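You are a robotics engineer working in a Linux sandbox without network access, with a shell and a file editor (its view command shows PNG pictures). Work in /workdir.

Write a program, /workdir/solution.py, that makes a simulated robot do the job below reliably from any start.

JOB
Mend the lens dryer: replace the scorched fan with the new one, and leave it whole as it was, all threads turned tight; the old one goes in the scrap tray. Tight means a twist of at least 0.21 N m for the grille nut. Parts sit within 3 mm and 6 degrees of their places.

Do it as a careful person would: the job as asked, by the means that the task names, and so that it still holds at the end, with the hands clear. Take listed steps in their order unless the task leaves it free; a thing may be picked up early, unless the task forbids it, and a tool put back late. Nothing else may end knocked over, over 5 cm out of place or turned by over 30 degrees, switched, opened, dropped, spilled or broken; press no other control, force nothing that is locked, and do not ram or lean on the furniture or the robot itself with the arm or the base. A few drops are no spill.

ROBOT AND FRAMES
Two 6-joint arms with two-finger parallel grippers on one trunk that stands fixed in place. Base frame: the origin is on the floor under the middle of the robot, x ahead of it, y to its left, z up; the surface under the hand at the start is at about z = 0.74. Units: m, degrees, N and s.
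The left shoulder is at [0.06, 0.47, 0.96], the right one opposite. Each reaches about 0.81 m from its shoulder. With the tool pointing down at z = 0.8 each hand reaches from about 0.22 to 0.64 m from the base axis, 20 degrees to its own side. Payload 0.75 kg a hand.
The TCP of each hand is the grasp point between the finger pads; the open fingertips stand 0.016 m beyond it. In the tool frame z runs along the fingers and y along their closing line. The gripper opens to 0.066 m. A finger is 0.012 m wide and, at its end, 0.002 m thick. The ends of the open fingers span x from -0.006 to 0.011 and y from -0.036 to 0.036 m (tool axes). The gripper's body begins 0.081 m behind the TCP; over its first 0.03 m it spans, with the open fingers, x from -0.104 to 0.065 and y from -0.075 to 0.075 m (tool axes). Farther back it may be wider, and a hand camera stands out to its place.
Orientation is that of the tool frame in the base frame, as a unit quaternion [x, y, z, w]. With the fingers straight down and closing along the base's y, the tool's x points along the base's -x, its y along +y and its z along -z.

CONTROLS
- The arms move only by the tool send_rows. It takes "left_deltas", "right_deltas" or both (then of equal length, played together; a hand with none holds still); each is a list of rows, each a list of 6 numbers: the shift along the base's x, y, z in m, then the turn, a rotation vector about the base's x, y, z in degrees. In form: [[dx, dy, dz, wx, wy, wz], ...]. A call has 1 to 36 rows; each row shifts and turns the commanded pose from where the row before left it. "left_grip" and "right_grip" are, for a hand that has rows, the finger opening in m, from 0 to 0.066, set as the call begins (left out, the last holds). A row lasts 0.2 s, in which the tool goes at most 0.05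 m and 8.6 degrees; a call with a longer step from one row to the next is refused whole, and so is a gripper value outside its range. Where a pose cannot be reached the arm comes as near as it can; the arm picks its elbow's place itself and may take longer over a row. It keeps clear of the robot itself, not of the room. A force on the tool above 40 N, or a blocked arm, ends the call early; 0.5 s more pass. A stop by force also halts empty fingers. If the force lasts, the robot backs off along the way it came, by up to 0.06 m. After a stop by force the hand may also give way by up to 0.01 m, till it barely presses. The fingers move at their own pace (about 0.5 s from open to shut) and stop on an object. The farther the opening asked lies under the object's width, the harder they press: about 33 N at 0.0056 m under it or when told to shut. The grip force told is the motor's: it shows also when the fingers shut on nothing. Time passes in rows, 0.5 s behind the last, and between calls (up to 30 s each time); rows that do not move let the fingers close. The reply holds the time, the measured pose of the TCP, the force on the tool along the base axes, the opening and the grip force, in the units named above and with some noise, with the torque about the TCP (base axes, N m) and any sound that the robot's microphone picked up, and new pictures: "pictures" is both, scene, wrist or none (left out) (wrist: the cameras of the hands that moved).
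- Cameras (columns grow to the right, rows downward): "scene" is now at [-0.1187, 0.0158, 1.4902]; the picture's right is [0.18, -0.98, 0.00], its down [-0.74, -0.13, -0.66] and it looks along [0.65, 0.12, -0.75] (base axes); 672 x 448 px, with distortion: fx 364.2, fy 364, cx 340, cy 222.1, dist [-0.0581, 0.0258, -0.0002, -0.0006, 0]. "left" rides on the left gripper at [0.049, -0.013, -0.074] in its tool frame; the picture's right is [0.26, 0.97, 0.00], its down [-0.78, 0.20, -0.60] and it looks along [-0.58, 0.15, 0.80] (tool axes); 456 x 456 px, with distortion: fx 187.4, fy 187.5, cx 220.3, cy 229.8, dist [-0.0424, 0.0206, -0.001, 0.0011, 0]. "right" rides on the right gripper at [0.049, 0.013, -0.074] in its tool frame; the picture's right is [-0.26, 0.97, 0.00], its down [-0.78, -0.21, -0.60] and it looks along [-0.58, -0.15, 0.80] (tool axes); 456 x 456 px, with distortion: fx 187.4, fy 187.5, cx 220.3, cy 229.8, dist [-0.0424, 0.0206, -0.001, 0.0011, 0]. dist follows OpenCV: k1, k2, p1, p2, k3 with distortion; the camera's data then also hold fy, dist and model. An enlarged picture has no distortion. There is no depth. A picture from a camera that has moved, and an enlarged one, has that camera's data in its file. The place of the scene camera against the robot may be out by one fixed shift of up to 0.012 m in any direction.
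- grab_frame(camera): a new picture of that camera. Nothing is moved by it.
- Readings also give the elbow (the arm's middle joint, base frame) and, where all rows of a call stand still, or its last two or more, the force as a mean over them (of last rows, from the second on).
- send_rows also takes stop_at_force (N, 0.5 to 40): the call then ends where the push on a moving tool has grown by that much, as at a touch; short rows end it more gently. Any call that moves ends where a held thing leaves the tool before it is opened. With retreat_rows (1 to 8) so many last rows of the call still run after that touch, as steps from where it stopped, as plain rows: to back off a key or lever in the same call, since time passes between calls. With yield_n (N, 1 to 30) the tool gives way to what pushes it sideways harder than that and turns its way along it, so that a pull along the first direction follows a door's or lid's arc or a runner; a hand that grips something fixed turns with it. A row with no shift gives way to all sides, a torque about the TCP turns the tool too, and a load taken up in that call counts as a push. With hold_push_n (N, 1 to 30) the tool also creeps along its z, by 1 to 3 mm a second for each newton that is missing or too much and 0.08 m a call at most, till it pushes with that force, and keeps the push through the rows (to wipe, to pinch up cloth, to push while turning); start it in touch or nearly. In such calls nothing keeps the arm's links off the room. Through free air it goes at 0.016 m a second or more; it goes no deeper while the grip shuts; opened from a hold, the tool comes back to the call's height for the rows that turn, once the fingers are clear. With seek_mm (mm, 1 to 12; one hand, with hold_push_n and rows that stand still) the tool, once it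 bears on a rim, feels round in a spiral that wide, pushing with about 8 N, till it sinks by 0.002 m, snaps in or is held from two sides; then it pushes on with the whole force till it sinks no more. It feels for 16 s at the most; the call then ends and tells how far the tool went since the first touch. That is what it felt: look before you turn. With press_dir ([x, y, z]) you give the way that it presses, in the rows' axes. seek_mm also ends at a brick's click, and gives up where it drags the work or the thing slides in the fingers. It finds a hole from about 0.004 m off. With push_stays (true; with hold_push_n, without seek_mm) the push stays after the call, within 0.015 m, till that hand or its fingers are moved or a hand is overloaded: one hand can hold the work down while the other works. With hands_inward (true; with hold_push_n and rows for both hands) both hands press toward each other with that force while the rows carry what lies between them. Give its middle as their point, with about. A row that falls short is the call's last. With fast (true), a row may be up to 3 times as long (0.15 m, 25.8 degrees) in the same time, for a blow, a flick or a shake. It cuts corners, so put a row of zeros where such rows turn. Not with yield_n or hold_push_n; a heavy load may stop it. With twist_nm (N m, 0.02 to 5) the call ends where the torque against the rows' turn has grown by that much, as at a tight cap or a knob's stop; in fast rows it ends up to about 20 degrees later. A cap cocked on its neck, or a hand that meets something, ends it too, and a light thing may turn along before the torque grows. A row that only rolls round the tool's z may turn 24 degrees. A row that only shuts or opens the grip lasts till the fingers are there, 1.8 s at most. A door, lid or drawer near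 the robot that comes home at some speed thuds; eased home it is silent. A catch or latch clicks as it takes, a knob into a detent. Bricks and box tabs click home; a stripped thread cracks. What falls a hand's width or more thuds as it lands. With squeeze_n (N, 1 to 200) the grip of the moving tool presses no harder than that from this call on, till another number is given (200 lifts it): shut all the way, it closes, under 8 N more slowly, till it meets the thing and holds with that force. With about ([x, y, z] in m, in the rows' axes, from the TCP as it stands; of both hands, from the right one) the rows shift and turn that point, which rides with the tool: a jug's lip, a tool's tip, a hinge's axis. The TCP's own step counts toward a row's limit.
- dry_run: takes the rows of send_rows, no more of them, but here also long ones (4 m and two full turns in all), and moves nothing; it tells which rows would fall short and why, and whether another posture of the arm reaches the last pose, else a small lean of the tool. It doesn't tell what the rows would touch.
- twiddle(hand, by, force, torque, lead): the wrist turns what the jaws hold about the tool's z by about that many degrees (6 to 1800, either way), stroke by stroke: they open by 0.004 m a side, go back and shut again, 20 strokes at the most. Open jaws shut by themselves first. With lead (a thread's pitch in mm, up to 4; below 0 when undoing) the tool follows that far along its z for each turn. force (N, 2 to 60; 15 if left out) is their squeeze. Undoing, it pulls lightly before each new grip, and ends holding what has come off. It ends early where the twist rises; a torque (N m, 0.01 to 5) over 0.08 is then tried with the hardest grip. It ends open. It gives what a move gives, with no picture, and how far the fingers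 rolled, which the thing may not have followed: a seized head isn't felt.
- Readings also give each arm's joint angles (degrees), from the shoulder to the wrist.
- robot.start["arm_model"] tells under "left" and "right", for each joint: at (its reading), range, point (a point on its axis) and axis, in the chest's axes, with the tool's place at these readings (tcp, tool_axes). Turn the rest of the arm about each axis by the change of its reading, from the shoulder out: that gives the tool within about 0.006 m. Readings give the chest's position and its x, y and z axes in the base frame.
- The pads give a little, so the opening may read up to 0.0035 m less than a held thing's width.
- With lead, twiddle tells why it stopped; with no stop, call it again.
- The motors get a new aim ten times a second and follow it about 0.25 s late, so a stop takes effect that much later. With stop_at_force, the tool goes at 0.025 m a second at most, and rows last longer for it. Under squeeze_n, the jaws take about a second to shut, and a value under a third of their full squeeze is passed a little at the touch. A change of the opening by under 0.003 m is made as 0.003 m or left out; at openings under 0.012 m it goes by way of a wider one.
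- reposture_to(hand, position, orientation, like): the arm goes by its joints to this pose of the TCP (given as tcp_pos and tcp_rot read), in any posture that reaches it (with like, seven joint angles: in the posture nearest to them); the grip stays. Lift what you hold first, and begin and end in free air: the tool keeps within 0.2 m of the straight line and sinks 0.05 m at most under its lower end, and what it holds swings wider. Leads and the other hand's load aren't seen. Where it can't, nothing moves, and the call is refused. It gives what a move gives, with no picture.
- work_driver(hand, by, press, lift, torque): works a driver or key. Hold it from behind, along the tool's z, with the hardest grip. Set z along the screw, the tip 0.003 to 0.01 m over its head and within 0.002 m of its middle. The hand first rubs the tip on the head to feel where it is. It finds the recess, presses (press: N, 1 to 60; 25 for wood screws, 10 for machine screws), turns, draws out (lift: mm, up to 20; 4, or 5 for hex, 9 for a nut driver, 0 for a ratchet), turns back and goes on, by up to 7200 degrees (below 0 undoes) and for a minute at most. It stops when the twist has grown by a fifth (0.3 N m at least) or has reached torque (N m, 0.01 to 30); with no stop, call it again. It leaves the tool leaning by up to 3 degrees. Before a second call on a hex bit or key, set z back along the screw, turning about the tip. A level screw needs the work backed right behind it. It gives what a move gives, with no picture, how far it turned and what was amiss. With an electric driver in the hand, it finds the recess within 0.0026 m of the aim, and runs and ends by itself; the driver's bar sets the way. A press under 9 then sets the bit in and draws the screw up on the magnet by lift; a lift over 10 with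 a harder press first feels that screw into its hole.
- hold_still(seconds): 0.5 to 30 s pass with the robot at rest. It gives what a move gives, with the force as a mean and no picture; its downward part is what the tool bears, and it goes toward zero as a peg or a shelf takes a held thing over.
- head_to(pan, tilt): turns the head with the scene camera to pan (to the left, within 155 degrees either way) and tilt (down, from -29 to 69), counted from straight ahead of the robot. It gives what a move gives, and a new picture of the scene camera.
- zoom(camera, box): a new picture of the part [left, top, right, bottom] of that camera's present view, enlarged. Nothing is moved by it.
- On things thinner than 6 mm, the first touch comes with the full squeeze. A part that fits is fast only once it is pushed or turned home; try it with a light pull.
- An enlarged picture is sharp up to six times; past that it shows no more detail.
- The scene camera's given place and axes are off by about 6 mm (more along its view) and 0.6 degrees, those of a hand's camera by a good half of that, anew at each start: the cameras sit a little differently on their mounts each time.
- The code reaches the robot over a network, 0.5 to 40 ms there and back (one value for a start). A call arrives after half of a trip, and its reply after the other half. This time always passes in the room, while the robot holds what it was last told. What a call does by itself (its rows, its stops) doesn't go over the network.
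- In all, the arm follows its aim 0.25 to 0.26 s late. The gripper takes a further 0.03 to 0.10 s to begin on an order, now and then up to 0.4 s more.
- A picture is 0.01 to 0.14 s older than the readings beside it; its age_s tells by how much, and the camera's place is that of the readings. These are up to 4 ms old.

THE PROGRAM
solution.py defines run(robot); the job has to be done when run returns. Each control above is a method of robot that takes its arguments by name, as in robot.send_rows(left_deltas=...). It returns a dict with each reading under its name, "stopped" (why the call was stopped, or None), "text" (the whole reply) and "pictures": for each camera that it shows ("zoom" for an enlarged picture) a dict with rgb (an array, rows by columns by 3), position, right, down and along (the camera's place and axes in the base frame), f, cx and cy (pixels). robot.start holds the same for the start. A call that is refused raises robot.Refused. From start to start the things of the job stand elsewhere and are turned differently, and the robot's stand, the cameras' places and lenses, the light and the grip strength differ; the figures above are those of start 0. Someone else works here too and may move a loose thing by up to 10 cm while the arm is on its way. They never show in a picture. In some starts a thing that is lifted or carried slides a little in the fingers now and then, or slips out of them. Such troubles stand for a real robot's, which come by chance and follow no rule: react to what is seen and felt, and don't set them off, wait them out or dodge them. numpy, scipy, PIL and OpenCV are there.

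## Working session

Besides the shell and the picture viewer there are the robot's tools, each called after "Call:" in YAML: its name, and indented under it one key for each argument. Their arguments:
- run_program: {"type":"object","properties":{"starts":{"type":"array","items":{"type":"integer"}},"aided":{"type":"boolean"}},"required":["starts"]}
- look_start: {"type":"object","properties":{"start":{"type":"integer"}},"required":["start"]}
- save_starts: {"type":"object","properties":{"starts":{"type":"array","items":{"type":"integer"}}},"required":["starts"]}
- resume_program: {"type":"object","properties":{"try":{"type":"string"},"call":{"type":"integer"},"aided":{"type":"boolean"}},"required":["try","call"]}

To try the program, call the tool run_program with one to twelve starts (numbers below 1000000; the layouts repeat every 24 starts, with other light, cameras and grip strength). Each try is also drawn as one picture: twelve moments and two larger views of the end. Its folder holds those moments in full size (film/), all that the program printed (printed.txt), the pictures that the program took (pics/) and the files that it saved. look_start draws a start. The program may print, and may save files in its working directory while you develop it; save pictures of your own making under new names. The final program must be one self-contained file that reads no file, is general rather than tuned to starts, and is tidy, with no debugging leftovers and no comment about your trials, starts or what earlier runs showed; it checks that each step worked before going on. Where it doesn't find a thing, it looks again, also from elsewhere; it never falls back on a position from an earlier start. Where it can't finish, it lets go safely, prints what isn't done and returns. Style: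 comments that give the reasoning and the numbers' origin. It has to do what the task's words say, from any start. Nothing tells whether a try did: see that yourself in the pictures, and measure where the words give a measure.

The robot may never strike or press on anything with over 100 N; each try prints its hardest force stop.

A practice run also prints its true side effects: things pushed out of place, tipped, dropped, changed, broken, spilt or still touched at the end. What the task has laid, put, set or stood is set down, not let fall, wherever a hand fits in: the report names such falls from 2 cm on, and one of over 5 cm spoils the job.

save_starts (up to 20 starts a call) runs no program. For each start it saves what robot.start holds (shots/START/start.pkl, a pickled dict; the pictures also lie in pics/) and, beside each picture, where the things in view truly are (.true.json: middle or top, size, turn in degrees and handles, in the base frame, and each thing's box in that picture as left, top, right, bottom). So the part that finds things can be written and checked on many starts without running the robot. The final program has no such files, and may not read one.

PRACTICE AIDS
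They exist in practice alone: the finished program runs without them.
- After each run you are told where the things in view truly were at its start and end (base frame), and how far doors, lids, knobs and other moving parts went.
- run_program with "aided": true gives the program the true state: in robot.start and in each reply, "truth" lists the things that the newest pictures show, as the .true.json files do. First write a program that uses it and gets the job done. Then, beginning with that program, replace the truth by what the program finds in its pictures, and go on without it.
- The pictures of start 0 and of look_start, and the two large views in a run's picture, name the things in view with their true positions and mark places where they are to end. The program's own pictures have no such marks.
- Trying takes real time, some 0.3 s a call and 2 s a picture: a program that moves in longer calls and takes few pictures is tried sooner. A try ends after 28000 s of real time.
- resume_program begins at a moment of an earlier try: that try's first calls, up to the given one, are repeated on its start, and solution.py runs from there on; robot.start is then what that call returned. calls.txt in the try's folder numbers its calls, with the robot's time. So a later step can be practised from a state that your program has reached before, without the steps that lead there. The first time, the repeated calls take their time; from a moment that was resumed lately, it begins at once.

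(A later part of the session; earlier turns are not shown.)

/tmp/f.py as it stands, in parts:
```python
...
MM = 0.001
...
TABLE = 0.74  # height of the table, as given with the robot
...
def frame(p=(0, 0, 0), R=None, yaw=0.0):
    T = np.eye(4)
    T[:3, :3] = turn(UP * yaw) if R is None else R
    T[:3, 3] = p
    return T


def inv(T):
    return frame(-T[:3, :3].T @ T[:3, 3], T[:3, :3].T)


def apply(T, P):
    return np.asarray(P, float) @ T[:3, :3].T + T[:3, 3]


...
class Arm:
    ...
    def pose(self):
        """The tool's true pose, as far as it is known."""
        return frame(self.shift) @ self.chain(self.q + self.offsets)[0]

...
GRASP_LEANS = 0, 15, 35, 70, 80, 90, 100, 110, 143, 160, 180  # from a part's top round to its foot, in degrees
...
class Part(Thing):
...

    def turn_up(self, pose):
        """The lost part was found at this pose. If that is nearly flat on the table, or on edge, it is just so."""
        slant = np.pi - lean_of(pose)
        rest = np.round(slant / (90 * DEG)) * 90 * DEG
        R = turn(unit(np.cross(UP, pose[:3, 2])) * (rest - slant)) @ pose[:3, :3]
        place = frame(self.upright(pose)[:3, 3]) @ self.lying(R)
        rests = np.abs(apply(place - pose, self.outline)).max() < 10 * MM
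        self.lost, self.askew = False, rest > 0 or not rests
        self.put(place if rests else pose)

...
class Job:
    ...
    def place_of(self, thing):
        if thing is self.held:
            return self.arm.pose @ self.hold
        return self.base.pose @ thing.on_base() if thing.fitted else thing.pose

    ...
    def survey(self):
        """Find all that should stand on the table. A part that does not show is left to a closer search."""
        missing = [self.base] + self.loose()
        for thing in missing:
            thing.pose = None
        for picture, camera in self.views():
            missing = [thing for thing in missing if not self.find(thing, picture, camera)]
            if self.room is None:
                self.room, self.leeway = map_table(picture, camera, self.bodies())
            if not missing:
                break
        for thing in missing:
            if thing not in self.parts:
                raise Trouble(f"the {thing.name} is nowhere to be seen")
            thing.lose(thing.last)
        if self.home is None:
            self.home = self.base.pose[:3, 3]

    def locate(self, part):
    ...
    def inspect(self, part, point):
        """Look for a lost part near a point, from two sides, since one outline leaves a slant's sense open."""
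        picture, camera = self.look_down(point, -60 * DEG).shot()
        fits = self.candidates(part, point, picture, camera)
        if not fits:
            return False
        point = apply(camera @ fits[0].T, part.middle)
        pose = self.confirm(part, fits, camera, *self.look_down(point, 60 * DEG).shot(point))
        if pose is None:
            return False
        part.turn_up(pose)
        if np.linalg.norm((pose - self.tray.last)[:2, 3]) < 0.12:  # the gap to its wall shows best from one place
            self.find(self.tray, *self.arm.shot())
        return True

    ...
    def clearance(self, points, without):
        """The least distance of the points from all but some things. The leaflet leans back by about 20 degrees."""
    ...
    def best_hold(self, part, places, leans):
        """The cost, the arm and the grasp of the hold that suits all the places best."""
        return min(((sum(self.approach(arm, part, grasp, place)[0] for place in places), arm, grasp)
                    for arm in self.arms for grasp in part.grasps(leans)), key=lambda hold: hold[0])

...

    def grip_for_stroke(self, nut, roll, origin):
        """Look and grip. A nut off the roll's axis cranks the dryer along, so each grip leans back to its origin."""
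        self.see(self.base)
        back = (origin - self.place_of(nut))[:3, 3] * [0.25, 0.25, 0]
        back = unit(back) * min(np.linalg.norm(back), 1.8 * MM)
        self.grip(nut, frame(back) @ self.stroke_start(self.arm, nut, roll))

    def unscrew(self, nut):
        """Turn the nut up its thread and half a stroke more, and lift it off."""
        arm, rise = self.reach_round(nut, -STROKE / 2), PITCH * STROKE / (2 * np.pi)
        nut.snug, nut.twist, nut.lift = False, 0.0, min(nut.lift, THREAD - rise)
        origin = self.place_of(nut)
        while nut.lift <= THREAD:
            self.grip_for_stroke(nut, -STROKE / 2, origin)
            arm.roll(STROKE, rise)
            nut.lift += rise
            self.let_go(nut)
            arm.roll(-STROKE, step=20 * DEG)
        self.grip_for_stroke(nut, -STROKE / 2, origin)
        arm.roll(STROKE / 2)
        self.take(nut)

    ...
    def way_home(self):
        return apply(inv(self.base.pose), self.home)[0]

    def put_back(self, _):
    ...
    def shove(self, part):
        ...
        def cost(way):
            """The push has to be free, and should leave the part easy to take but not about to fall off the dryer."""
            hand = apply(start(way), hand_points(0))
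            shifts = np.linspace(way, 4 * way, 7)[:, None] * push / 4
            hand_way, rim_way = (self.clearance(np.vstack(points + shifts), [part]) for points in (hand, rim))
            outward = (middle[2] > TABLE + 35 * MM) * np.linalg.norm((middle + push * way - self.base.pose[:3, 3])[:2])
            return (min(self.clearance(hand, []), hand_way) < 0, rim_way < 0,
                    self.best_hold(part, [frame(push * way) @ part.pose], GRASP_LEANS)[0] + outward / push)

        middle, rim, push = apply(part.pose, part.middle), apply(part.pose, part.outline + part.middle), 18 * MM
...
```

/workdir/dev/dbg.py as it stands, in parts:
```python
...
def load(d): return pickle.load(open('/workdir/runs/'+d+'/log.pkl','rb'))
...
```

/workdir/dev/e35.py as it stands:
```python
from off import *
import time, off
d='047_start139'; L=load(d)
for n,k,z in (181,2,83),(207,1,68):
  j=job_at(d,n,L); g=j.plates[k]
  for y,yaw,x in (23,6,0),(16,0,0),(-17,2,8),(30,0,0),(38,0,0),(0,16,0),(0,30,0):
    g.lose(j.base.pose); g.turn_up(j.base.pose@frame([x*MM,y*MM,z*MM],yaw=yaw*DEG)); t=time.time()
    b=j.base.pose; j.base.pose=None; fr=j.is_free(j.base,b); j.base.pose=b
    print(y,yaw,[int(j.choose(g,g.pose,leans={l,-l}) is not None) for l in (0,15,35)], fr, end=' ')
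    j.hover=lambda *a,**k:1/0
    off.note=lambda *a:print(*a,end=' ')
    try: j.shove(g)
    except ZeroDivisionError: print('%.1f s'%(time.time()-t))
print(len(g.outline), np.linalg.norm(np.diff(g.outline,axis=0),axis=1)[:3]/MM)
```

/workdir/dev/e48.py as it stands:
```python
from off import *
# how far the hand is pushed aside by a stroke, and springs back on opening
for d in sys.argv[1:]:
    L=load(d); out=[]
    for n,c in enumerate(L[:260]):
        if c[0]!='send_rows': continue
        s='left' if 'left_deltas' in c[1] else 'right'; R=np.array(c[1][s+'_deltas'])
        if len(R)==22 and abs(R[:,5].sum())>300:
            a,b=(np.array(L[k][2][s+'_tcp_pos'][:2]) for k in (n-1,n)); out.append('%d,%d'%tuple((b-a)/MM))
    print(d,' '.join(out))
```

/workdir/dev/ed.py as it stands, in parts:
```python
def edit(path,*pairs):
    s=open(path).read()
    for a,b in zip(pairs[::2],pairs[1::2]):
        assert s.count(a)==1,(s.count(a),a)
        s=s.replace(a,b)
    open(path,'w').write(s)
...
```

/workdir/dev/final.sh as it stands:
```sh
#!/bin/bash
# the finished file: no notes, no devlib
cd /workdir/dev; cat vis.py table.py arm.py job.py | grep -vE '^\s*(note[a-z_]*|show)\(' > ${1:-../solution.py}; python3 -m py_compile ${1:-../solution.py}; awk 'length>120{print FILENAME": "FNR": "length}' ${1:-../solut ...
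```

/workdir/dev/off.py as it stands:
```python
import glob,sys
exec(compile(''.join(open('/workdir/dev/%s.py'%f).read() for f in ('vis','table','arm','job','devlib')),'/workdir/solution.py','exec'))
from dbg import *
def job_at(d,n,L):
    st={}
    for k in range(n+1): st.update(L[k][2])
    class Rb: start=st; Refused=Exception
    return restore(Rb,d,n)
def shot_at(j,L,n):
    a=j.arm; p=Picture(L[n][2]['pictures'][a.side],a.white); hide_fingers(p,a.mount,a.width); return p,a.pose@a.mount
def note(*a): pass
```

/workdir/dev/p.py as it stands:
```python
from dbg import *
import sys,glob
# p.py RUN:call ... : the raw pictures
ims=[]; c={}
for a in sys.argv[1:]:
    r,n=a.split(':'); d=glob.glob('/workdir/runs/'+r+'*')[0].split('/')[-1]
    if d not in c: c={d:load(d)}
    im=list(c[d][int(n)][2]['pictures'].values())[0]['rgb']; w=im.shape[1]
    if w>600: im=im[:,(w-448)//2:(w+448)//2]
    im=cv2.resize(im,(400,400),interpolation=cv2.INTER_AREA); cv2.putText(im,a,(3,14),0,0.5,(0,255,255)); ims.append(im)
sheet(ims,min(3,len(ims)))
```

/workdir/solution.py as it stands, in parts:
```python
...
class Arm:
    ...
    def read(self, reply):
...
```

```bash
cd /workdir/dev && for d in /workdir/runs/051* /workdir/runs/049*; do echo -n "$(basename $d | cut -c10-) "; grep -B2 " drawn \[" $d/out.txt | grep "held .* nut" | head -2 | sed -E 's/.*org//; s/ ax.*//; s/ +/ /g' | tr '\n' ' '; echo; done | paste - -; python3 e48.py 049_start176 051_start184 049_start174; python3 p.py 051_start190:99 051_start190:159 051_start190:246
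```

```text
178  [ 1.5 0.2 21.0]  [-1.7 0.4 24.1] 	179  [-3.0 0.3 25.7]  [-0.0 0.3 22.1] 
180  [ 0.0 0.1 22.2]  [ 1.9 0.1 20.5] 	184  [-1.1 0.2 25.5]  [-1.3 0.1 22.4] 
185  [ 0.1 0.2 23.2]  [ 0.1 0.2 22.0] 	189  [ 1.2 0.1 23.5]  [-1.9 0.0 21.7] 
190  [ 3.4 0.2 23.8]  [ 2.5 0.2 21.5] 	191  [-1.3 -0.2 26.6]  [-1.4 0.2 24.1] 
192  [-2.4 0.1 24.4]  [ 1.0 0.1 22.4] 	193  [ 0.7 0.0 22.0]  [-0.9 0.3 22.3] 
194  [ 2.4 -0.0 22.3]  [-2.2 0.3 23.9] 	195  [ 0.3 0.1 23.0]  [ 0.8 0.2 21.5] 
172  [ 2.2 -0.1 21.4]  [-0.2 0.1 21.7] 	173  [ 0.1 0.4 21.4]  [ 0.0 -0.1 21.7] 
174  [-0.8 0.1 23.3]  [-1.8 0.3 23.9] 	175  [ 0.9 -0.2 20.8]  [ 1.0 -0.1 5.7] 
176  [ 0.4 0.1 23.5]  [-0.8 0.2 21.7] 	177  [-0.8 0.2 23.1]  [ 1.4 -0.0 23.0] 
181  [-0.9 -0.2 22.3]  [-0.4 0.0 22.4] 	182  [ 0.3 0.0 22.3]  [ 1.2 0.1 22.3] 
183  [-0.6 0.0 23.5]  [-0.9 -0.1 22.8] 	186  [-0.8 -0.0 21.4]  [-1.6 0.4 22.5] 
187  [-2.0 0.3 22.8]  [-1.2 0.1 22.6] 	188  [-1.9 0.1 23.2] 
049_start176 0,0 0,5 0,1 0,-1 1,0 0,-1 -1,-1 0,0 -2,-1 0,0 0,0 -1,0 -3,-3 0,0
051_start184 0,0 0,0 0,0 0,0 2,2 3,8 0,0 0,0 0,0 0,3 0,0 0,-1 0,0 0,-1
049_start174 0,0 0,2 0,0 0,0 0,0 0,0 0,0 -1,0 -1,0 0,0 1,0 1,0 1,0 1,0
```

View /workdir/dev/m.png

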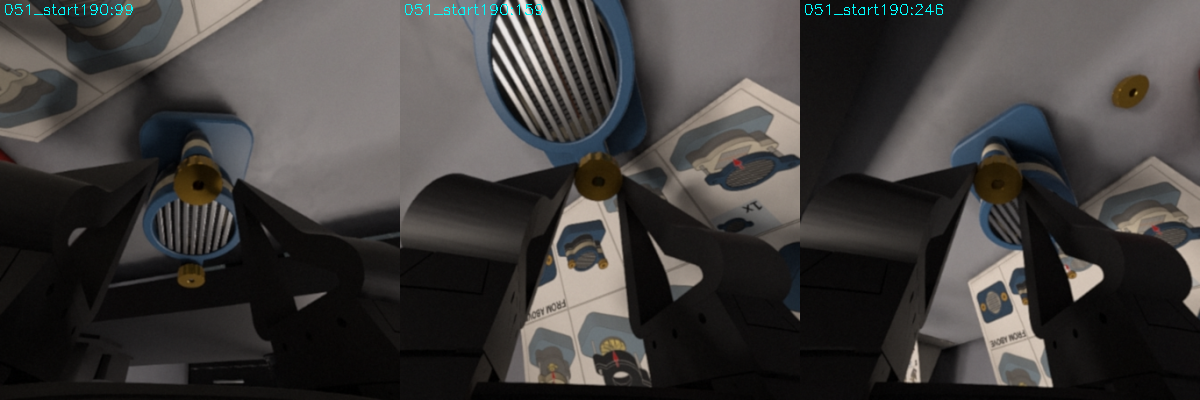

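```bash
cd /workdir/dev && mkdir -p old51 && cp vis.py table.py arm.py job.py old51/ && ./final.sh final_v2.py && cat > f54.py <<'EOF'
from ed import *
edit('job.py',
"""            self.home = self.base.pose[:3, 3]
""","""            self.home = self.base.pose
""",
"""        return apply(inv(self.base.pose), self.home)[0]
""","""        return (inv(self.base.pose) @ self.home)[0, 3]
""",
"""    def grip_for_stroke(self, nut, roll, origin):
""",
"""    def origin_of(self, nut):
        \"\"\"Where the strokes are to keep a nut: where it is, but within 15 mm of the line on which the studs stood.\"\"\"
        x, y, z = (inv(self.home) @ self.place_of(nut))[:3, 3]
        return self.home @ frame([x, np.clip(y, -15 * MM, 15 * MM), z])

    def grip_for_stroke(self, nut, roll, origin):
""",
"""        origin = self.place_of(nut)
        while""","""        origin = self.origin_of(nut)
        while""",
"""        origin = self.place_of(nut)
        for""","""        origin = self.origin_of(nut)
        for""",
"""    def turn_up(self, pose):
        \"\"\"The lost part was found at this pose. If that is nearly flat on the table, or on edge, it is just so.\"\"\"
""",
"""    def turn_up(self, pose, doubt):
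        \"\"\"The lost part was found. If its pose is within doubt of flat on the table, or of on edge, it is just so.\"\"\"
""",
""".max() < 10 * MM
        self.lost,""",""".max() < doubt
        self.lost,""",
"""        part.turn_up(pose)
""",
"""        # With nothing near for it to lean on, a slant is likelier the picture's error than the part's.
        alone = self.clearance(apply(pose, part.outline + part.middle), [part]) > 15 * MM
        part.turn_up(pose, 25 * MM if alone and sum(other.lost for other in self.parts) == 1 else 10 * MM)
""",
"""            \"\"\"The push has to be free, and should leave the part easy to take but not about to fall off the dryer.\"\"\"
""",
"""            \"\"\"The push should be free and leave the part easy to take, not farther off or about to fall.\"\"\"
""",
"""            outward = (middle[2] > TABLE + 35 * MM) * np.linalg.norm((middle + push * way - self.base.pose[:3, 3])[:2])
            return (min(self.clearance(hand, []), hand_way) < 0, rim_way < 0,
                    self.best_hold(part, [frame(push * way) @ part.pose], GRASP_LEANS)[0] + outward / push)
""",
"""            taking = self.best_hold(part, [frame(push * way) @ part.pose], GRASP_LEANS)[0]
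            outward = np.linalg.norm((middle + push * way - self.base.pose[:3, 3])[:2]) / push
            return min(self.clearance(hand, []), hand_way) < 0, rim_way < 0, taking + outward, outward
""")
EOF
python3 f54.py; sed -i 's/yaw=yaw\*DEG)); t=time/yaw=yaw*DEG),0.01); t=time/' e35.py; python3 e35.py | tail -4 | cut -c1-120; cat > e49.py <<'EOF'
from off import *
d='051_start184'; L=load(d); j=job_at(d,370,L); p=j.plates[1]; P=p.pose
print(j.clearance(apply(P,p.outline+p.middle),[p])/MM); p.turn_up(P,0.025); print(p.askew,p.pose[:3,3]/MM)
d='051_start190'; L=load(d); j0=job_at(d,8,L); j=job_at(d,540,L); j.home=j0.base.pose
for n in j.nuts: print((j.origin_of(n)-j.place_of(n))[:3,3]/MM)
print(j.way_home()/MM)
EOF
python3 e49.py; ./final.sh /tmp/f.py
```

```text
38 0 [1, 1, 1] True    shove [ 0.9 -0.5 -0.0] (np.False_, np.False_, np.float64(3.5875278584288868), np.float64(1.841858
0 16 [0, 0, 0] True    shove [ 0.9  0.5 -0.0] (np.False_, np.True_, np.float64(2.6256388812163105), np.float64(0.9929929
0 30 [0, 0, 0] True    shove [-0.6 -0.8  0.0] (np.False_, np.False_, np.float64(3.243283798677818), np.float64(1.0025673
129 [4.5 4.5 4.5]
32.98701993759266
False [660.1 179.9 740.0]
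[0.0 0.0 0.0]
[ -70.3 -126.6    0.0]
-4.977712989612637
```

```bash
cd /workdir/dev && ./final.sh && cp ../solution.py final_v3.py && wc -l ../solution.py && sed -n 1,32p ../solution.py; grep -nE "note|show\(|open\(|pickle|truth|print\(" ../solution.py | cut -c1-140; python3 -m pyflakes ../solution.py 2>&1 | head; python3 - <<'EOF'
import ast,re,collections
src=open('/workdir/solution.py').read(); t=ast.parse(src)
words=collections.Counter(re.findall(r'\w+',src))
names={n.name for n in ast.walk(t) if isinstance(n,(ast.FunctionDef,ast.ClassDef))}|{n.id for n in ast.walk(t) if isinstance(n,ast.Name) and isinstance(n.ctx,ast.Store)}|{n.attr for n in ast.walk(t) if isinstance(n,ast.Attribute) and isinstance(n.ctx,ast.Store)}
print('unused:',[n for n in names if words[n]<2])
EOF
grep -nE "#.*\b(starts?|runs?|trials?|earlier)\b" ../solution.py | cut -c1-150
```

```text
1905 ../solution.py
"""Mend the lens dryer: take it apart, swap the scorched fan for the new one, and put it together again.

The dryer is a base with a motor shaft and two threaded studs. The fan sits on the shaft. The shroud, the heater
plate and the grille are stacked on the studs, in that order, and two nuts hold the stack down.

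The parts' holes have half a millimetre of play, while the arms' readings are some millimetres and degrees out.
So each fine move is steered by one picture of the hand's camera that shows the part and its place together: models
of the things are fitted to its colour edges. Each step is chosen from the present state of the parts, so that after
a slip, or when someone has moved a thing, the job looks again and goes on from what it finds.

Poses are 4 x 4 matrices in the robot's base frame, unless said otherwise. Units are m, rad, N and s.
"""
import contextlib
import itertools

import cv2
import numpy as np
from scipy.optimize import least_squares
from scipy.spatial.transform import Rotation

MM = 0.001
DEG = np.pi / 180
UP = np.array([0.0, 0.0, 1.0])
TABLE = 0.74  # height of the table, as given with the robot


# ---------------------------------------------------------------------------------------------------------------------
# Poses

def turn(vector):
    """The rotation matrix of a rotation vector."""
    return cv2.Rodrigues(np.asarray(vector, float))[0]
1884:            print(f"Trouble: {trouble}.")
1899:            print(f"Not done: {item}.")
1901:            print("The dryer is mended; its nuts bore {:.2f} and {:.2f} N m.".format(*(nut.twist for nut in self.nuts)))
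python3.13: No module named pyflakes
unused: []
927:PITCH, THREAD = 1 * MM, 6 * MM  # the studs' M6 pitch, and how far a nut runs from its first turn to its seat
1023:    snug, twist = False, 0.0  # whether it is run down on the grille, and the twist that it has borne there
1120:        # A fit from afar may have stuck on the way, so fresh ones start out from it.
```

Call:
run_program:
  starts: [204,205,206,207,208,209,210,211,212,213,214,215]

```text
start 204: the program ran to its end; ended at 1000 s after 673 calls; force stops 0; side effects: none; picture: runs/052_start204/film.png
truly, at the start (base frame, m): dryer base middle [0.384, 0.031, 0.795], turned -126.0 degrees; new fan middle [0.301, -0.157, 0.752], turned 135.0 degrees; fan shroud middle [0.383, 0.031, 0.794], turned -126.0 degrees; heater plate middle [0.383, 0.031, 0.815], turned -126.0 degrees; top grille middle [0.383, 0.031, 0.83], turned -126.0 degrees; grille nut middle [0.419, 0.079, 0.845], turned -126.0 degrees; grille nut middle [0.348, -0.018, 0.845], turned -126.0 degrees; scrap top [0.497, 0.34, 0.744], turned -90.0 degrees; leaflet middle [0.695, 0.015, 0.873], turned -105.0 degrees; scrap tray middle [0.497, 0.34, 0.752], turned -90.0 degrees
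truly, at the end (base frame, m): dryer base middle [0.378, 0.036, 0.795], turned -120.0 degrees; new fan middle [0.378, 0.036, 0.794], turned 170.0 degrees; fan shroud middle [0.378, 0.037, 0.794], turned -119.0 degrees; heater plate middle [0.378, 0.036, 0.815], turned -120.0 degrees; top grille middle [0.378, 0.037, 0.83], turned -119.0 degrees; grille nut middle [0.408, 0.088, 0.845], turned 42.0 degrees; grille nut middle [0.348, -0.016, 0.845], turned 43.0 degrees; scorched fan middle [0.492, 0.343, 0.756], turned -40.0 degrees; scrap top [0.497, 0.34, 0.744], turned -90.0 degrees; yellow show sunglasses left temple middle [0.37, -0.671, 0.767], turned to -0.0 degrees (shut 88.0, open 0.0); scrap tray middle [0.497, 0.34, 0.752], turned -90.0 degrees; show sunglasses middle [0.297, -0.74, 0.762], turned -90.0 degrees; season sign middle [0.492, -0.74, 0.767], turned -90.0 degrees; yellow show sunglasses right temple middle [0.373, -0.809, 0.767], turned to 0.0 degrees (shut 88.0, open 0.0); small mirror middle [0.542, -0.74, 0.784], turned -90.0 degrees; sign holder middle [0.517, -0.74, 0.749], turned -90.0 degrees
truly, parts that move: yellow show sunglasses left temple turns from 88 (shut) to 0 (open) degrees: -0 at the start, -0 to -0 on the way, -0 at the end; yellow show sunglasses right temple turns from 88 (shut) to 0 (open) degrees: 0 at the start, 0 to 0 on the way, 0 at the end; teal show sunglasses left temple turns from 88 (shut) to 0 (open) degrees: -0 at the start, -0 to -0 on the way, -0 at the end
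Trouble: the new fan is not where it was.
The dryer is mended; its nuts bore 0.35 and 0.36 N m.

start 205: the program ran to its end; ended at 943 s after 666 calls; force stops 0; side effects: none; picture: runs/052_start205/film.png
truly, at the start (base frame, m): dryer base middle [0.336, 0.055, 0.795], turned -79.0 degrees; new fan middle [0.273, -0.283, 0.752], turned -73.0 degrees; fan shroud middle [0.335, 0.055, 0.794], turned -79.0 degrees; heater plate middle [0.335, 0.055, 0.815], turned -79.0 degrees; top grille middle [0.335, 0.055, 0.83], turned -79.0 degrees; grille nut middle [0.324, 0.114, 0.845], turned -79.0 degrees; grille nut middle [0.347, -0.004, 0.845], turned -79.0 degrees; scrap top [0.447, 0.34, 0.744], turned -90.0 degrees; scrap tray middle [0.447, 0.34, 0.752], turned -90.0 degrees; leaflet middle [0.573, -0.042, 0.873], turned -98.0 degrees
truly, at the end (base frame, m): dryer base middle [0.331, 0.062, 0.795], turned -80.0 degrees; fan shroud middle [0.331, 0.062, 0.794], turned -80.0 degrees; heater plate middle [0.331, 0.062, 0.815], turned -80.0 degrees; top grille middle [0.33, 0.062, 0.83], turned -80.0 degrees; grille nut middle [0.32, 0.121, 0.845], turned 82.0 degrees; grille nut middle [0.341, 0.003, 0.845], turned 156.0 degrees; scorched fan middle [0.446, 0.342, 0.756], turned -43.0 degrees; scrap top [0.447, 0.34, 0.744], turned -90.0 degrees; yellow show sunglasses left temple middle [0.32, -0.671, 0.767], turned to -0.0 degrees (shut 88.0, open 0.0); scrap tray middle [0.447, 0.34, 0.752], turned -90.0 degrees; show sunglasses middle [0.247, -0.74, 0.762], turned -90.0 degrees; season sign middle [0.442, -0.74, 0.767], turned -90.0 degrees; small mirror middle [0.492, -0.74, 0.784], turned -90.0 degrees; yellow show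 sunglasses right temple middle [0.323, -0.809, 0.767], turned to 0.0 degrees (shut 88.0, open 0.0); sign holder middle [0.467, -0.74, 0.749], turned -90.0 degrees; teal show sunglasses left temple middle [0.27, -0.846, 0.766], turned to -0.0 degrees (shut 88.0, open 0.0)
truly, parts that move: yellow show sunglasses left temple turns from 88 (shut) to 0 (open) degrees: -0 at the start, -0 to -0 on the way, -0 at the end; yellow show sunglasses right temple turns from 88 (shut) to 0 (open) degrees: 0 at the start, 0 to 0 on the way, 0 at the end; teal show sunglasses left temple turns from 88 (shut) to 0 (open) degrees: -0 at the start, -0 to -0 on the way, -0 at the end
The dryer is mended; its nuts bore 0.44 and 0.36 N m.

start 206: the program ran to its end; ended at 1003 s after 696 calls; force stops 0; side effects: none; picture: runs/052_start206/film.png
truly, at the start (base frame, m): dryer base middle [0.322, 0.099, 0.795], turned -96.0 degrees; new fan middle [0.33, -0.154, 0.752], turned 177.0 degrees; fan shroud middle [0.322, 0.099, 0.794], turned -96.0 degrees; heater plate middle [0.322, 0.099, 0.815], turned -96.0 degrees; top grille middle [0.322, 0.099, 0.83], turned -96.0 degrees; grille nut middle [0.328, 0.158, 0.845], turned -96.0 degrees; grille nut middle [0.315, 0.039, 0.845], turned -96.0 degrees; scrap top [0.447, 0.34, 0.744], turned -90.0 degrees; scrap tray middle [0.447, 0.34, 0.752], turned -90.0 degrees; leaflet middle [0.621, -0.153, 0.873], turned -81.0 degrees
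truly, at the end (base frame, m): dryer base middle [0.302, 0.1, 0.795], turned -95.0 degrees; new fan middle [0.302, 0.1, 0.794], turned -165.0 degrees; fan shroud middle [0.302, 0.1, 0.794], turned -95.0 degrees; heater plate middle [0.302, 0.1, 0.815], turned -95.0 degrees; top grille middle [0.302, 0.1, 0.83], turned -95.0 degrees; grille nut middle [0.307, 0.16, 0.845], turned 73.0 degrees; grille nut middle [0.297, 0.04, 0.845], turned 121.0 degrees; scorched fan middle [0.444, 0.341, 0.756], turned -38.0 degrees; scrap top [0.447, 0.34, 0.744], turned -90.0 degrees; yellow show sunglasses left temple middle [0.32, -0.671, 0.767], turned to -0.0 degrees (shut 88.0, open 0.0); scrap tray middle [0.447, 0.34, 0.752], turned -90.0 degrees; show sunglasses middle [0.247, -0.74, 0.762], turned -90.0 degrees; season sign middle [0.442, -0.74, 0.767], turned -90.0 degrees; small mirror middle [0.492, -0.74, 0.784], turned -90.0 degrees; sign holder middle [0.467, -0.74, 0.749], turned -90.0 degrees; yellow show sunglasses right temple middle [0.323, -0.809, 0.767], turned to 0.0 degrees (shut 88.0, open 0.0)
truly, parts that move: yellow show sunglasses left temple turns from 88 (shut) to 0 (open) degrees: -0 at the start, -0 to -0 on the way, -0 at the end; yellow show sunglasses right temple turns from 88 (shut) to 0 (open) degrees: 0 at the start, 0 to 0 on the way, 0 at the end; teal show sunglasses left temple turns from 88 (shut) to 0 (open) degrees: -0 at the start, -0 to -0 on the way, -0 at the end
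Trouble: the fan shroud is not where it was.
The dryer is mended; its nuts bore 0.34 and 0.36 N m.

start 207: the program ran to its end; ended at 1208 s after 744 calls; force stops 0; side effects: none; picture: runs/052_start207/film.png
truly, at the start (base frame, m): dryer base middle [0.37, 0.061, 0.795], turned -84.0 degrees; new fan middle [0.337, -0.239, 0.752], turned 49.0 degrees; fan shroud middle [0.37, 0.061, 0.794], turned -84.0 degrees; heater plate middle [0.37, 0.061, 0.815], turned -84.0 degrees; top grille middle [0.37, 0.061, 0.83], turned -84.0 degrees; grille nut middle [0.364, 0.121, 0.845], turned -84.0 degrees; grille nut middle [0.376, 0.002, 0.845], turned -84.0 degrees; scrap top [0.447, 0.34, 0.744], turned -90.0 degrees; scrap tray middle [0.447, 0.34, 0.752], turned -90.0 degrees; leaflet middle [0.632, -0.167, 0.873], turned -84.0 degrees
truly, at the end (base frame, m): dryer base middle [0.363, 0.068, 0.795], turned -82.0 degrees; new fan middle [0.363, 0.068, 0.794], turned 98.0 degrees; fan shroud middle [0.363, 0.068, 0.794], turned -82.0 degrees; heater plate middle [0.363, 0.068, 0.815], turned -82.0 degrees; top grille middle [0.362, 0.068, 0.83], turned -82.0 degrees; grille nut middle [0.355, 0.127, 0.845], turned 106.0 degrees; grille nut middle [0.371, 0.008, 0.845], turned 97.0 degrees; scorched fan middle [0.444, 0.341, 0.756], turned -44.0 degrees; scrap top [0.447, 0.34, 0.744], turned -90.0 degrees; yellow show sunglasses left temple middle [0.32, -0.671, 0.767], turned to -0.0 degrees (shut 88.0, open 0.0); scrap tray middle [0.447, 0.34, 0.752], turned -90.0 degrees; show sunglasses middle [0.247, -0.74, 0.762], turned -90.0 degrees; season sign middle [0.442, -0.74, 0.767], turned -90.0 degrees; small mirror middle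 [0.492, -0.74, 0.784], turned -90.0 degrees; yellow show sunglasses right temple middle [0.323, -0.809, 0.767], turned to 0.0 degrees (shut 88.0, open 0.0); sign holder middle [0.467, -0.74, 0.749], turned -90.0 degrees
truly, parts that move: yellow show sunglasses left temple turns from 88 (shut) to 0 (open) degrees: -0 at the start, -0 to -0 on the way, -0 at the end; yellow show sunglasses right temple turns from 88 (shut) to 0 (open) degrees: 0 at the start, 0 to 0 on the way, 0 at the end; teal show sunglasses left temple turns from 88 (shut) to 0 (open) degrees: -0 at the start, -0 to -0 on the way, -0 at the end
Trouble: the left arm was stopped: stopped in row 8 (left hand): the held thing left the tool; the commanded pose is now the measured one.
Trouble: the new fan is not where it was.
The dryer is mended; its nuts bore 0.36 and 0.34 N m.

start 208: the program ran to its end; ended at 981 s after 714 calls; force stops 0; side effects: none; picture: runs/052_start208/film.png
truly, at the start (base frame, m): dryer base middle [0.392, 0.02, 0.795], turned -31.0 degrees; new fan middle [0.449, -0.188, 0.752], turned -114.0 degrees; fan shroud middle [0.392, 0.019, 0.794], turned -31.0 degrees; heater plate middle [0.392, 0.019, 0.815], turned -31.0 degrees; top grille middle [0.392, 0.019, 0.83], turned -31.0 degrees; grille nut middle [0.341, 0.05, 0.845], turned -31.0 degrees; grille nut middle [0.444, -0.011, 0.845], turned -31.0 degrees; scrap top [0.497, 0.34, 0.744], turned -90.0 degrees; scrap tray middle [0.497, 0.34, 0.752], turned -90.0 degrees; leaflet middle [0.694, -0.146, 0.873], turned -87.0 degrees
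truly, at the end (base frame, m): dryer base middle [0.383, 0.037, 0.795], turned -20.0 degrees; fan shroud middle [0.383, 0.036, 0.794], turned -20.0 degrees; heater plate middle [0.383, 0.036, 0.815], turned -20.0 degrees; top grille middle [0.382, 0.037, 0.83], turned -20.0 degrees; grille nut middle [0.326, 0.057, 0.845], turned -132.0 degrees; grille nut middle [0.439, 0.017, 0.845], turned -73.0 degrees; scorched fan middle [0.497, 0.34, 0.756], turned 14.0 degrees; scrap top [0.497, 0.34, 0.744], turned -90.0 degrees; yellow show sunglasses left temple middle [0.37, -0.671, 0.767], turned to -0.0 degrees (shut 88.0, open 0.0); scrap tray middle [0.497, 0.34, 0.752], turned -90.0 degrees; show sunglasses middle [0.297, -0.74, 0.762], turned -90.0 degrees; season sign middle [0.492, -0.74, 0.767], turned -90.0 degrees; yellow show sunglasses right temple middle [0.373, -0.809, 0.767], turned to 0.0 degrees (shut 88.0, open 0.0); small mirror middle [0.542, -0.74, 0.784], turned -90.0 degrees; sign holder middle [0.517, -0.74, 0.749], turned -90.0 degrees; teal show sunglasses left temple middle [0.32, -0.846, 0.766], turned to -0.0 degrees (shut 88.0, open 0.0)
truly, parts that move: yellow show sunglasses left temple turns from 88 (shut) to 0 (open) degrees: -0 at the start, -0 to -0 on the way, -0 at the end; yellow show sunglasses right temple turns from 88 (shut) to 0 (open) degrees: 0 at the start, 0 to 0 on the way, 0 at the end; teal show sunglasses left temple turns from 88 (shut) to 0 (open) degrees: -0 at the start, -0 to -0 on the way, -0 at the end
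The dryer is mended; its nuts bore 0.37 and 0.33 N m.

start 209: the program ran to its end; ended at 1001 s after 722 calls; force stops 0; side effects: none; picture: runs/052_start209/film.png
truly, at the start (base frame, m): dryer base middle [0.364, 0.062, 0.795], turned -117.0 degrees; new fan middle [0.321, -0.242, 0.752], turned 171.0 degrees; fan shroud middle [0.364, 0.062, 0.794], turned -117.0 degrees; heater plate middle [0.364, 0.062, 0.815], turned -117.0 degrees; top grille middle [0.364, 0.062, 0.83], turned -117.0 degrees; grille nut middle [0.391, 0.115, 0.845], turned -117.0 degrees; grille nut middle [0.337, 0.008, 0.845], turned -117.0 degrees; scrap top [0.447, 0.34, 0.744], turned -90.0 degrees; scrap tray middle [0.447, 0.34, 0.752], turned -90.0 degrees; leaflet middle [0.65, -0.029, 0.873], turned -79.0 degrees
truly, at the end (base frame, m): dryer base middle [0.356, 0.065, 0.795], turned -114.0 degrees; fan shroud middle [0.355, 0.066, 0.794], turned -114.0 degrees; heater plate middle [0.356, 0.066, 0.815], turned -114.0 degrees; top grille middle [0.355, 0.065, 0.83], turned -114.0 degrees; grille nut middle [0.38, 0.12, 0.845], turned 61.0 degrees; grille nut middle [0.331, 0.01, 0.845], turned -1.0 degrees; scorched fan middle [0.446, 0.34, 0.756], turned -40.0 degrees; scrap top [0.447, 0.34, 0.744], turned -90.0 degrees; yellow show sunglasses left temple middle [0.32, -0.671, 0.767], turned to -0.0 degrees (shut 88.0, open 0.0); scrap tray middle [0.447, 0.34, 0.752], turned -90.0 degrees; show sunglasses middle [0.247, -0.74, 0.762], turned -90.0 degrees; season sign middle [0.442, -0.74, 0.767], turned -90.0 degrees; small mirror middle [0.492, -0.74, 0.784], turned -90.0 degrees; sign holder middle [0.467, -0.74, 0.749], turned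 -90.0 degrees; yellow show sunglasses right temple middle [0.323, -0.809, 0.767], turned to 0.0 degrees (shut 88.0, open 0.0); teal show sunglasses left temple middle [0.27, -0.846, 0.766], turned to -0.0 degrees (shut 88.0, open 0.0)
truly, parts that move: yellow show sunglasses left temple turns from 88 (shut) to 0 (open) degrees: -0 at the start, -0 to -0 on the way, -0 at the end; yellow show sunglasses right temple turns from 88 (shut) to 0 (open) degrees: 0 at the start, 0 to 0 on the way, 0 at the end; teal show sunglasses left temple turns from 88 (shut) to 0 (open) degrees: -0 at the start, -0 to -0 on the way, -0 at the end
The dryer is mended; its nuts bore 0.35 and 0.37 N m.

start 210: the program ran to its end; ended at 939 s after 676 calls; force stops 0; side effects: none; picture: runs/052_start210/film.png
truly, at the start (base frame, m): dryer base middle [0.397, 0.038, 0.795], turned -80.0 degrees; new fan middle [0.495, -0.118, 0.752], turned -167.0 degrees; fan shroud middle [0.397, 0.038, 0.794], turned -80.0 degrees; heater plate middle [0.397, 0.038, 0.815], turned -80.0 degrees; top grille middle [0.397, 0.038, 0.83], turned -80.0 degrees; grille nut middle [0.386, 0.097, 0.845], turned -80.0 degrees; grille nut middle [0.407, -0.021, 0.845], turned -80.0 degrees; scrap top [0.547, 0.34, 0.744], turned -90.0 degrees; scrap tray middle [0.547, 0.34, 0.752], turned -90.0 degrees
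truly, at the end (base frame, m): dryer base middle [0.394, 0.034, 0.795], turned -76.0 degrees; fan shroud middle [0.394, 0.033, 0.794], turned -77.0 degrees; heater plate middle [0.394, 0.033, 0.815], turned -76.0 degrees; top grille middle [0.394, 0.033, 0.83], turned -77.0 degrees; grille nut middle [0.38, 0.092, 0.845], turned -152.0 degrees; grille nut middle [0.408, -0.025, 0.845], turned 143.0 degrees; scorched fan middle [0.545, 0.342, 0.756], turned -43.0 degrees; scrap top [0.547, 0.34, 0.744], turned -90.0 degrees; yellow show sunglasses left temple middle [0.42, -0.671, 0.767], turned to -0.0 degrees (shut 88.0, open 0.0); show sunglasses middle [0.347, -0.74, 0.762], turned -90.0 degrees; scrap tray middle [0.547, 0.34, 0.752], turned -90.0 degrees; yellow show sunglasses right temple middle [0.423, -0.809, 0.767], turned to 0.0 degrees (shut 88.0, open 0.0); season sign middle [0.542, -0.74, 0.767], turned -90.0 degrees; teal show sunglasses left temple middle [0.37, -0.846, 0.766], turned to -0.0 degrees (shut 88.0, open 0.0)
truly, parts that move: yellow show sunglasses left temple turns from 88 (shut) to 0 (open) degrees: -0 at the start, -0 to -0 on the way, -0 at the end; yellow show sunglasses right temple turns from 88 (shut) to 0 (open) degrees: 0 at the start, 0 to 0 on the way, 0 at the end; teal show sunglasses left temple turns from 88 (shut) to 0 (open) degrees: -0 at the start, -0 to -0 on the way, -0 at the end
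Trouble: the right hand has lost its hold.
The dryer is mended; its nuts bore 0.35 and 0.35 N m.

start 211: the program ran to its end; ended at 909 s after 629 calls; force stops 0; side effects: none; picture: runs/052_start211/film.png
truly, at the start (base frame, m): dryer base middle [0.363, 0.058, 0.795], turned -71.0 degrees; new fan middle [0.433, -0.128, 0.752], turned 128.0 degrees; fan shroud middle [0.362, 0.058, 0.794], turned -71.0 degrees; heater plate middle [0.362, 0.058, 0.815], turned -71.0 degrees; top grille middle [0.362, 0.058, 0.83], turned -71.0 degrees; grille nut middle [0.343, 0.115, 0.845], turned -71.0 degrees; grille nut middle [0.382, 0.001, 0.845], turned -71.0 degrees; scrap top [0.497, 0.34, 0.744], turned -90.0 degrees; scrap tray middle [0.497, 0.34, 0.752], turned -90.0 degrees; leaflet middle [0.664, 0.021, 0.873], turned -107.0 degrees
truly, at the end (base frame, m): dryer base middle [0.356, 0.057, 0.795], turned -74.0 degrees; fan shroud middle [0.355, 0.057, 0.794], turned -74.0 degrees; heater plate middle [0.356, 0.057, 0.815], turned -74.0 degrees; top grille middle [0.355, 0.058, 0.83], turned -74.0 degrees; grille nut middle [0.339, 0.115, 0.845], turned 131.0 degrees; grille nut middle [0.373, 0.0, 0.845], turned -166.0 degrees; scorched fan middle [0.494, 0.337, 0.756], turned -32.0 degrees; scrap top [0.497, 0.34, 0.744], turned -90.0 degrees; yellow show sunglasses left temple middle [0.37, -0.671, 0.767], turned to -0.0 degrees (shut 88.0, open 0.0); scrap tray middle [0.497, 0.34, 0.752], turned -90.0 degrees; show sunglasses middle [0.297, -0.74, 0.762], turned -90.0 degrees; season sign middle [0.492, -0.74, 0.767], turned -90.0 degrees; yellow show sunglasses right temple middle [0.373, -0.809, 0.767], turned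 to 0.0 degrees (shut 88.0, open 0.0); small mirror middle [0.542, -0.74, 0.784], turned -90.0 degrees; sign holder middle [0.517, -0.74, 0.749], turned -90.0 degrees; teal show sunglasses left temple middle [0.32, -0.846, 0.766], turned to -0.0 degrees (shut 88.0, open 0.0)
truly, parts that move: yellow show sunglasses left temple turns from 88 (shut) to 0 (open) degrees: -0 at the start, -0 to -0 on the way, -0 at the end; yellow show sunglasses right temple turns from 88 (shut) to 0 (open) degrees: 0 at the start, 0 to 0 on the way, 0 at the end; teal show sunglasses left temple turns from 88 (shut) to 0 (open) degrees: -0 at the start, -0 to -0 on the way, -0 at the end
The dryer is mended; its nuts bore 0.33 and 0.34 N m.

start 212: the program ran to its end; ended at 939 s after 667 calls; force stops 0; side effects: none; picture: runs/052_start212/film.png
truly, at the start (base frame, m): dryer base middle [0.385, 0.1, 0.795], turned -91.0 degrees; new fan middle [0.379, -0.096, 0.752], turned 154.0 degrees; fan shroud middle [0.385, 0.1, 0.794], turned -91.0 degrees; heater plate middle [0.385, 0.1, 0.815], turned -91.0 degrees; top grille middle [0.385, 0.1, 0.83], turned -91.0 degrees; grille nut middle [0.386, 0.16, 0.845], turned -91.0 degrees; grille nut middle [0.384, 0.04, 0.845], turned -91.0 degrees; scrap top [0.447, 0.34, 0.744], turned -90.0 degrees; scrap tray middle [0.447, 0.34, 0.752], turned -90.0 degrees; leaflet middle [0.633, 0.023, 0.873], turned -80.0 degrees
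truly, at the end (base frame, m): dryer base middle [0.356, 0.102, 0.795], turned -91.0 degrees; fan shroud middle [0.356, 0.102, 0.794], turned -91.0 degrees; heater plate middle [0.356, 0.102, 0.815], turned -91.0 degrees; top grille middle [0.356, 0.102, 0.83], turned -91.0 degrees; grille nut middle [0.357, 0.162, 0.845], turned 84.0 degrees; grille nut middle [0.355, 0.042, 0.845], turned 53.0 degrees; scorched fan middle [0.445, 0.343, 0.756], turned -43.0 degrees; scrap top [0.447, 0.34, 0.744], turned -90.0 degrees; yellow show sunglasses left temple middle [0.32, -0.671, 0.767], turned to -0.0 degrees (shut 88.0, open 0.0); scrap tray middle [0.447, 0.34, 0.752], turned -90.0 degrees; show sunglasses middle [0.247, -0.74, 0.762], turned -90.0 degrees; season sign middle [0.442, -0.74, 0.767], turned -90.0 degrees; small mirror middle [0.492, -0.74, 0.784], turned -90.0 degrees; sign holder middle [0.467, -0.74, 0.749], turned -90.0 degrees; yellow show sunglasses right temple middle [0.323, -0.809, 0.767], turned to 0.0 degrees (shut 88.0, open 0.0); teal show sunglasses left temple middle [0.27, -0.846, 0.766], turned to -0.0 degrees (shut 88.0, open 0.0)
truly, parts that move: yellow show sunglasses right temple turns from 88 (shut) to 0 (open) degrees: 0 at the start, 0 to 0 on the way, 0 at the end; teal show sunglasses left temple turns from 88 (shut) to 0 (open) degrees: -0 at the start, -0 to -0 on the way, -0 at the end; yellow show sunglasses left temple turns from 88 (shut) to 0 (open) degrees: -0 at the start, -0 to -0 on the way, -0 at the end
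The dryer is mended; its nuts bore 0.34 and 0.37 N m.

start 213: the program ran to its end; ended at 944 s after 667 calls; force stops 0; side effects: none; picture: runs/052_start213/film.png
truly, at the start (base frame, m): dryer base middle [0.38, -0.003, 0.795], turned -63.0 degrees; new fan middle [0.44, -0.214, 0.752], turned 66.0 degrees; fan shroud middle [0.379, -0.003, 0.794], turned -63.0 degrees; heater plate middle [0.379, -0.003, 0.815], turned -63.0 degrees; top grille middle [0.379, -0.003, 0.83], turned -63.0 degrees; grille nut middle [0.352, 0.051, 0.845], turned -63.0 degrees; grille nut middle [0.407, -0.056, 0.845], turned -63.0 degrees; scrap top [0.547, 0.34, 0.744], turned -90.0 degrees; leaflet middle [0.672, -0.077, 0.873], turned -103.0 degrees; scrap tray middle [0.547, 0.34, 0.752], turned -90.0 degrees
truly, at the end (base frame, m): dryer base middle [0.372, -0.002, 0.795], turned -67.0 degrees; fan shroud middle [0.372, -0.002, 0.794], turned -67.0 degrees; heater plate middle [0.372, -0.002, 0.815], turned -67.0 degrees; top grille middle [0.371, -0.002, 0.83], turned -67.0 degrees; grille nut middle [0.348, 0.053, 0.845], turned 113.0 degrees; grille nut middle [0.396, -0.057, 0.845], turned -145.0 degrees; scorched fan middle [0.548, 0.339, 0.756], turned -15.0 degrees; scrap top [0.547, 0.34, 0.744], turned -90.0 degrees; yellow show sunglasses left temple middle [0.42, -0.671, 0.767], turned to -0.0 degrees (shut 88.0, open 0.0); show sunglasses middle [0.347, -0.74, 0.762], turned -90.0 degrees; scrap tray middle [0.547, 0.34, 0.752], turned -90.0 degrees; season sign middle [0.542, -0.74, 0.767], turned -90.0 degrees; yellow show sunglasses right temple middle [0.423, -0.809, 0.767], turned to 0.0 degrees (shut 88.0, open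 0.0); small mirror middle [0.592, -0.74, 0.784], turned -90.0 degrees
truly, parts that move: yellow show sunglasses left temple turns from 88 (shut) to 0 (open) degrees: -0 at the start, -0 to -0 on the way, -0 at the end; yellow show sunglasses right temple turns from 88 (shut) to 0 (open) degrees: 0 at the start, 0 to 0 on the way, 0 at the end; teal show sunglasses left temple turns from 88 (shut) to 0 (open) degrees: -0 at the start, -0 to -0 on the way, -0 at the end
The dryer is mended; its nuts bore 0.36 and 0.37 N m.

start 214: the program ran to its end; ended at 924 s after 663 calls; force stops 0; side effects: none; picture: runs/052_start214/film.png
truly, at the start (base frame, m): dryer base middle [0.352, 0.048, 0.795], turned -30.0 degrees; new fan middle [0.401, -0.313, 0.752], turned 42.0 degrees; fan shroud middle [0.352, 0.048, 0.794], turned -30.0 degrees; heater plate middle [0.352, 0.048, 0.815], turned -30.0 degrees; top grille middle [0.352, 0.048, 0.83], turned -30.0 degrees; grille nut middle [0.3, 0.078, 0.845], turned -30.0 degrees; grille nut middle [0.404, 0.018, 0.845], turned -30.0 degrees; scrap top [0.447, 0.34, 0.744], turned -90.0 degrees; scrap tray middle [0.447, 0.34, 0.752], turned -90.0 degrees; leaflet middle [0.581, 0.022, 0.873], turned -85.0 degrees
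truly, at the end (base frame, m): dryer base middle [0.356, 0.079, 0.795], turned -24.0 degrees; fan shroud middle [0.356, 0.079, 0.794], turned -24.0 degrees; heater plate middle [0.356, 0.079, 0.815], turned -24.0 degrees; top grille middle [0.355, 0.079, 0.83], turned -24.0 degrees; grille nut middle [0.301, 0.104, 0.845], turned -168.0 degrees; grille nut middle [0.411, 0.055, 0.845], turned -161.0 degrees; scorched fan middle [0.446, 0.34, 0.756], turned 14.0 degrees; scrap top [0.447, 0.34, 0.744], turned -90.0 degrees; yellow show sunglasses left temple middle [0.32, -0.671, 0.767], turned to -0.0 degrees (shut 88.0, open 0.0); scrap tray middle [0.447, 0.34, 0.752], turned -90.0 degrees; show sunglasses middle [0.247, -0.74, 0.762], turned -90.0 degrees; season sign middle [0.442, -0.74, 0.767], turned -90.0 degrees; small mirror middle [0.492, -0.74, 0.784], turned -90.0 degrees; sign holder middle [0.467, -0.74, 0.749], turned -90.0 degrees; yellow show sunglasses right temple middle [0.323, -0.809, 0.767], turned to 0.0 degrees (shut 88.0, open 0.0); teal show sunglasses left temple middle [0.27, -0.846, 0.766], turned to -0.0 degrees (shut 88.0, open 0.0)
truly, parts that move: yellow show sunglasses left temple turns from 88 (shut) to 0 (open) degrees: -0 at the start, -0 to -0 on the way, -0 at the end; yellow show sunglasses right temple turns from 88 (shut) to 0 (open) degrees: 0 at the start, 0 to 0 on the way, 0 at the end; teal show sunglasses left temple turns from 88 (shut) to 0 (open) degrees: -0 at the start, -0 to -0 on the way, -0 at the end
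The dryer is mended; its nuts bore 0.36 and 0.35 N m.

start 215: the program ran to its end; ended at 948 s after 661 calls; force stops 0; side effects: none; picture: runs/052_start215/film.png
truly, at the start (base frame, m): dryer base middle [0.366, -0.024, 0.795], turned -70.0 degrees; new fan middle [0.5, -0.299, 0.752], turned -39.0 degrees; fan shroud middle [0.366, -0.024, 0.794], turned -70.0 degrees; heater plate middle [0.366, -0.024, 0.815], turned -70.0 degrees; top grille middle [0.366, -0.024, 0.83], turned -70.0 degrees; grille nut middle [0.345, 0.032, 0.845], turned -70.0 degrees; grille nut middle [0.387, -0.08, 0.845], turned -70.0 degrees; scrap top [0.547, 0.34, 0.744], turned -90.0 degrees; scrap tray middle [0.547, 0.34, 0.752], turned -90.0 degrees; leaflet middle [0.737, -0.026, 0.873], turned -85.0 degrees
truly, at the end (base frame, m): dryer base middle [0.363, -0.026, 0.795], turned -74.0 degrees; fan shroud middle [0.362, -0.027, 0.794], turned -74.0 degrees; heater plate middle [0.362, -0.027, 0.815], turned -74.0 degrees; top grille middle [0.362, -0.027, 0.83], turned -74.0 degrees; grille nut middle [0.346, 0.031, 0.845], turned 97.0 degrees; grille nut middle [0.379, -0.084, 0.845], turned -153.0 degrees; scorched fan middle [0.546, 0.342, 0.756], turned -31.0 degrees; scrap top [0.547, 0.34, 0.744], turned -90.0 degrees; yellow show sunglasses left temple middle [0.42, -0.671, 0.767], turned to -0.0 degrees (shut 88.0, open 0.0); show sunglasses middle [0.347, -0.74, 0.762], turned -90.0 degrees; scrap tray middle [0.547, 0.34, 0.752], turned -90.0 degrees; season sign middle [0.542, -0.74, 0.767], turned -90.0 degrees; yellow show sunglasses right temple middle [0.423, -0.809, 0.767], turned to 0.0 degrees (shut 88.0, open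 0.0); small mirror middle [0.592, -0.739, 0.784], turned -90.0 degrees; teal show sunglasses left temple middle [0.37, -0.846, 0.766], turned to -0.0 degrees (shut 88.0, open 0.0); sign holder middle [0.567, -0.74, 0.749], turned -90.0 degrees
truly, parts that move: yellow show sunglasses left temple turns from 88 (shut) to 0 (open) degrees: -0 at the start, -0 to -0 on the way, -0 at the end; yellow show sunglasses right temple turns from 88 (shut) to 0 (open) degrees: 0 at the start, 0 to 0 on the way, 0 at the end; teal show sunglasses left temple turns from 88 (shut) to 0 (open) degrees: -0 at the start, -0 to -0 on the way, -0 at the end
The dryer is mended; its nuts bore 0.34 and 0.34 N m.
```

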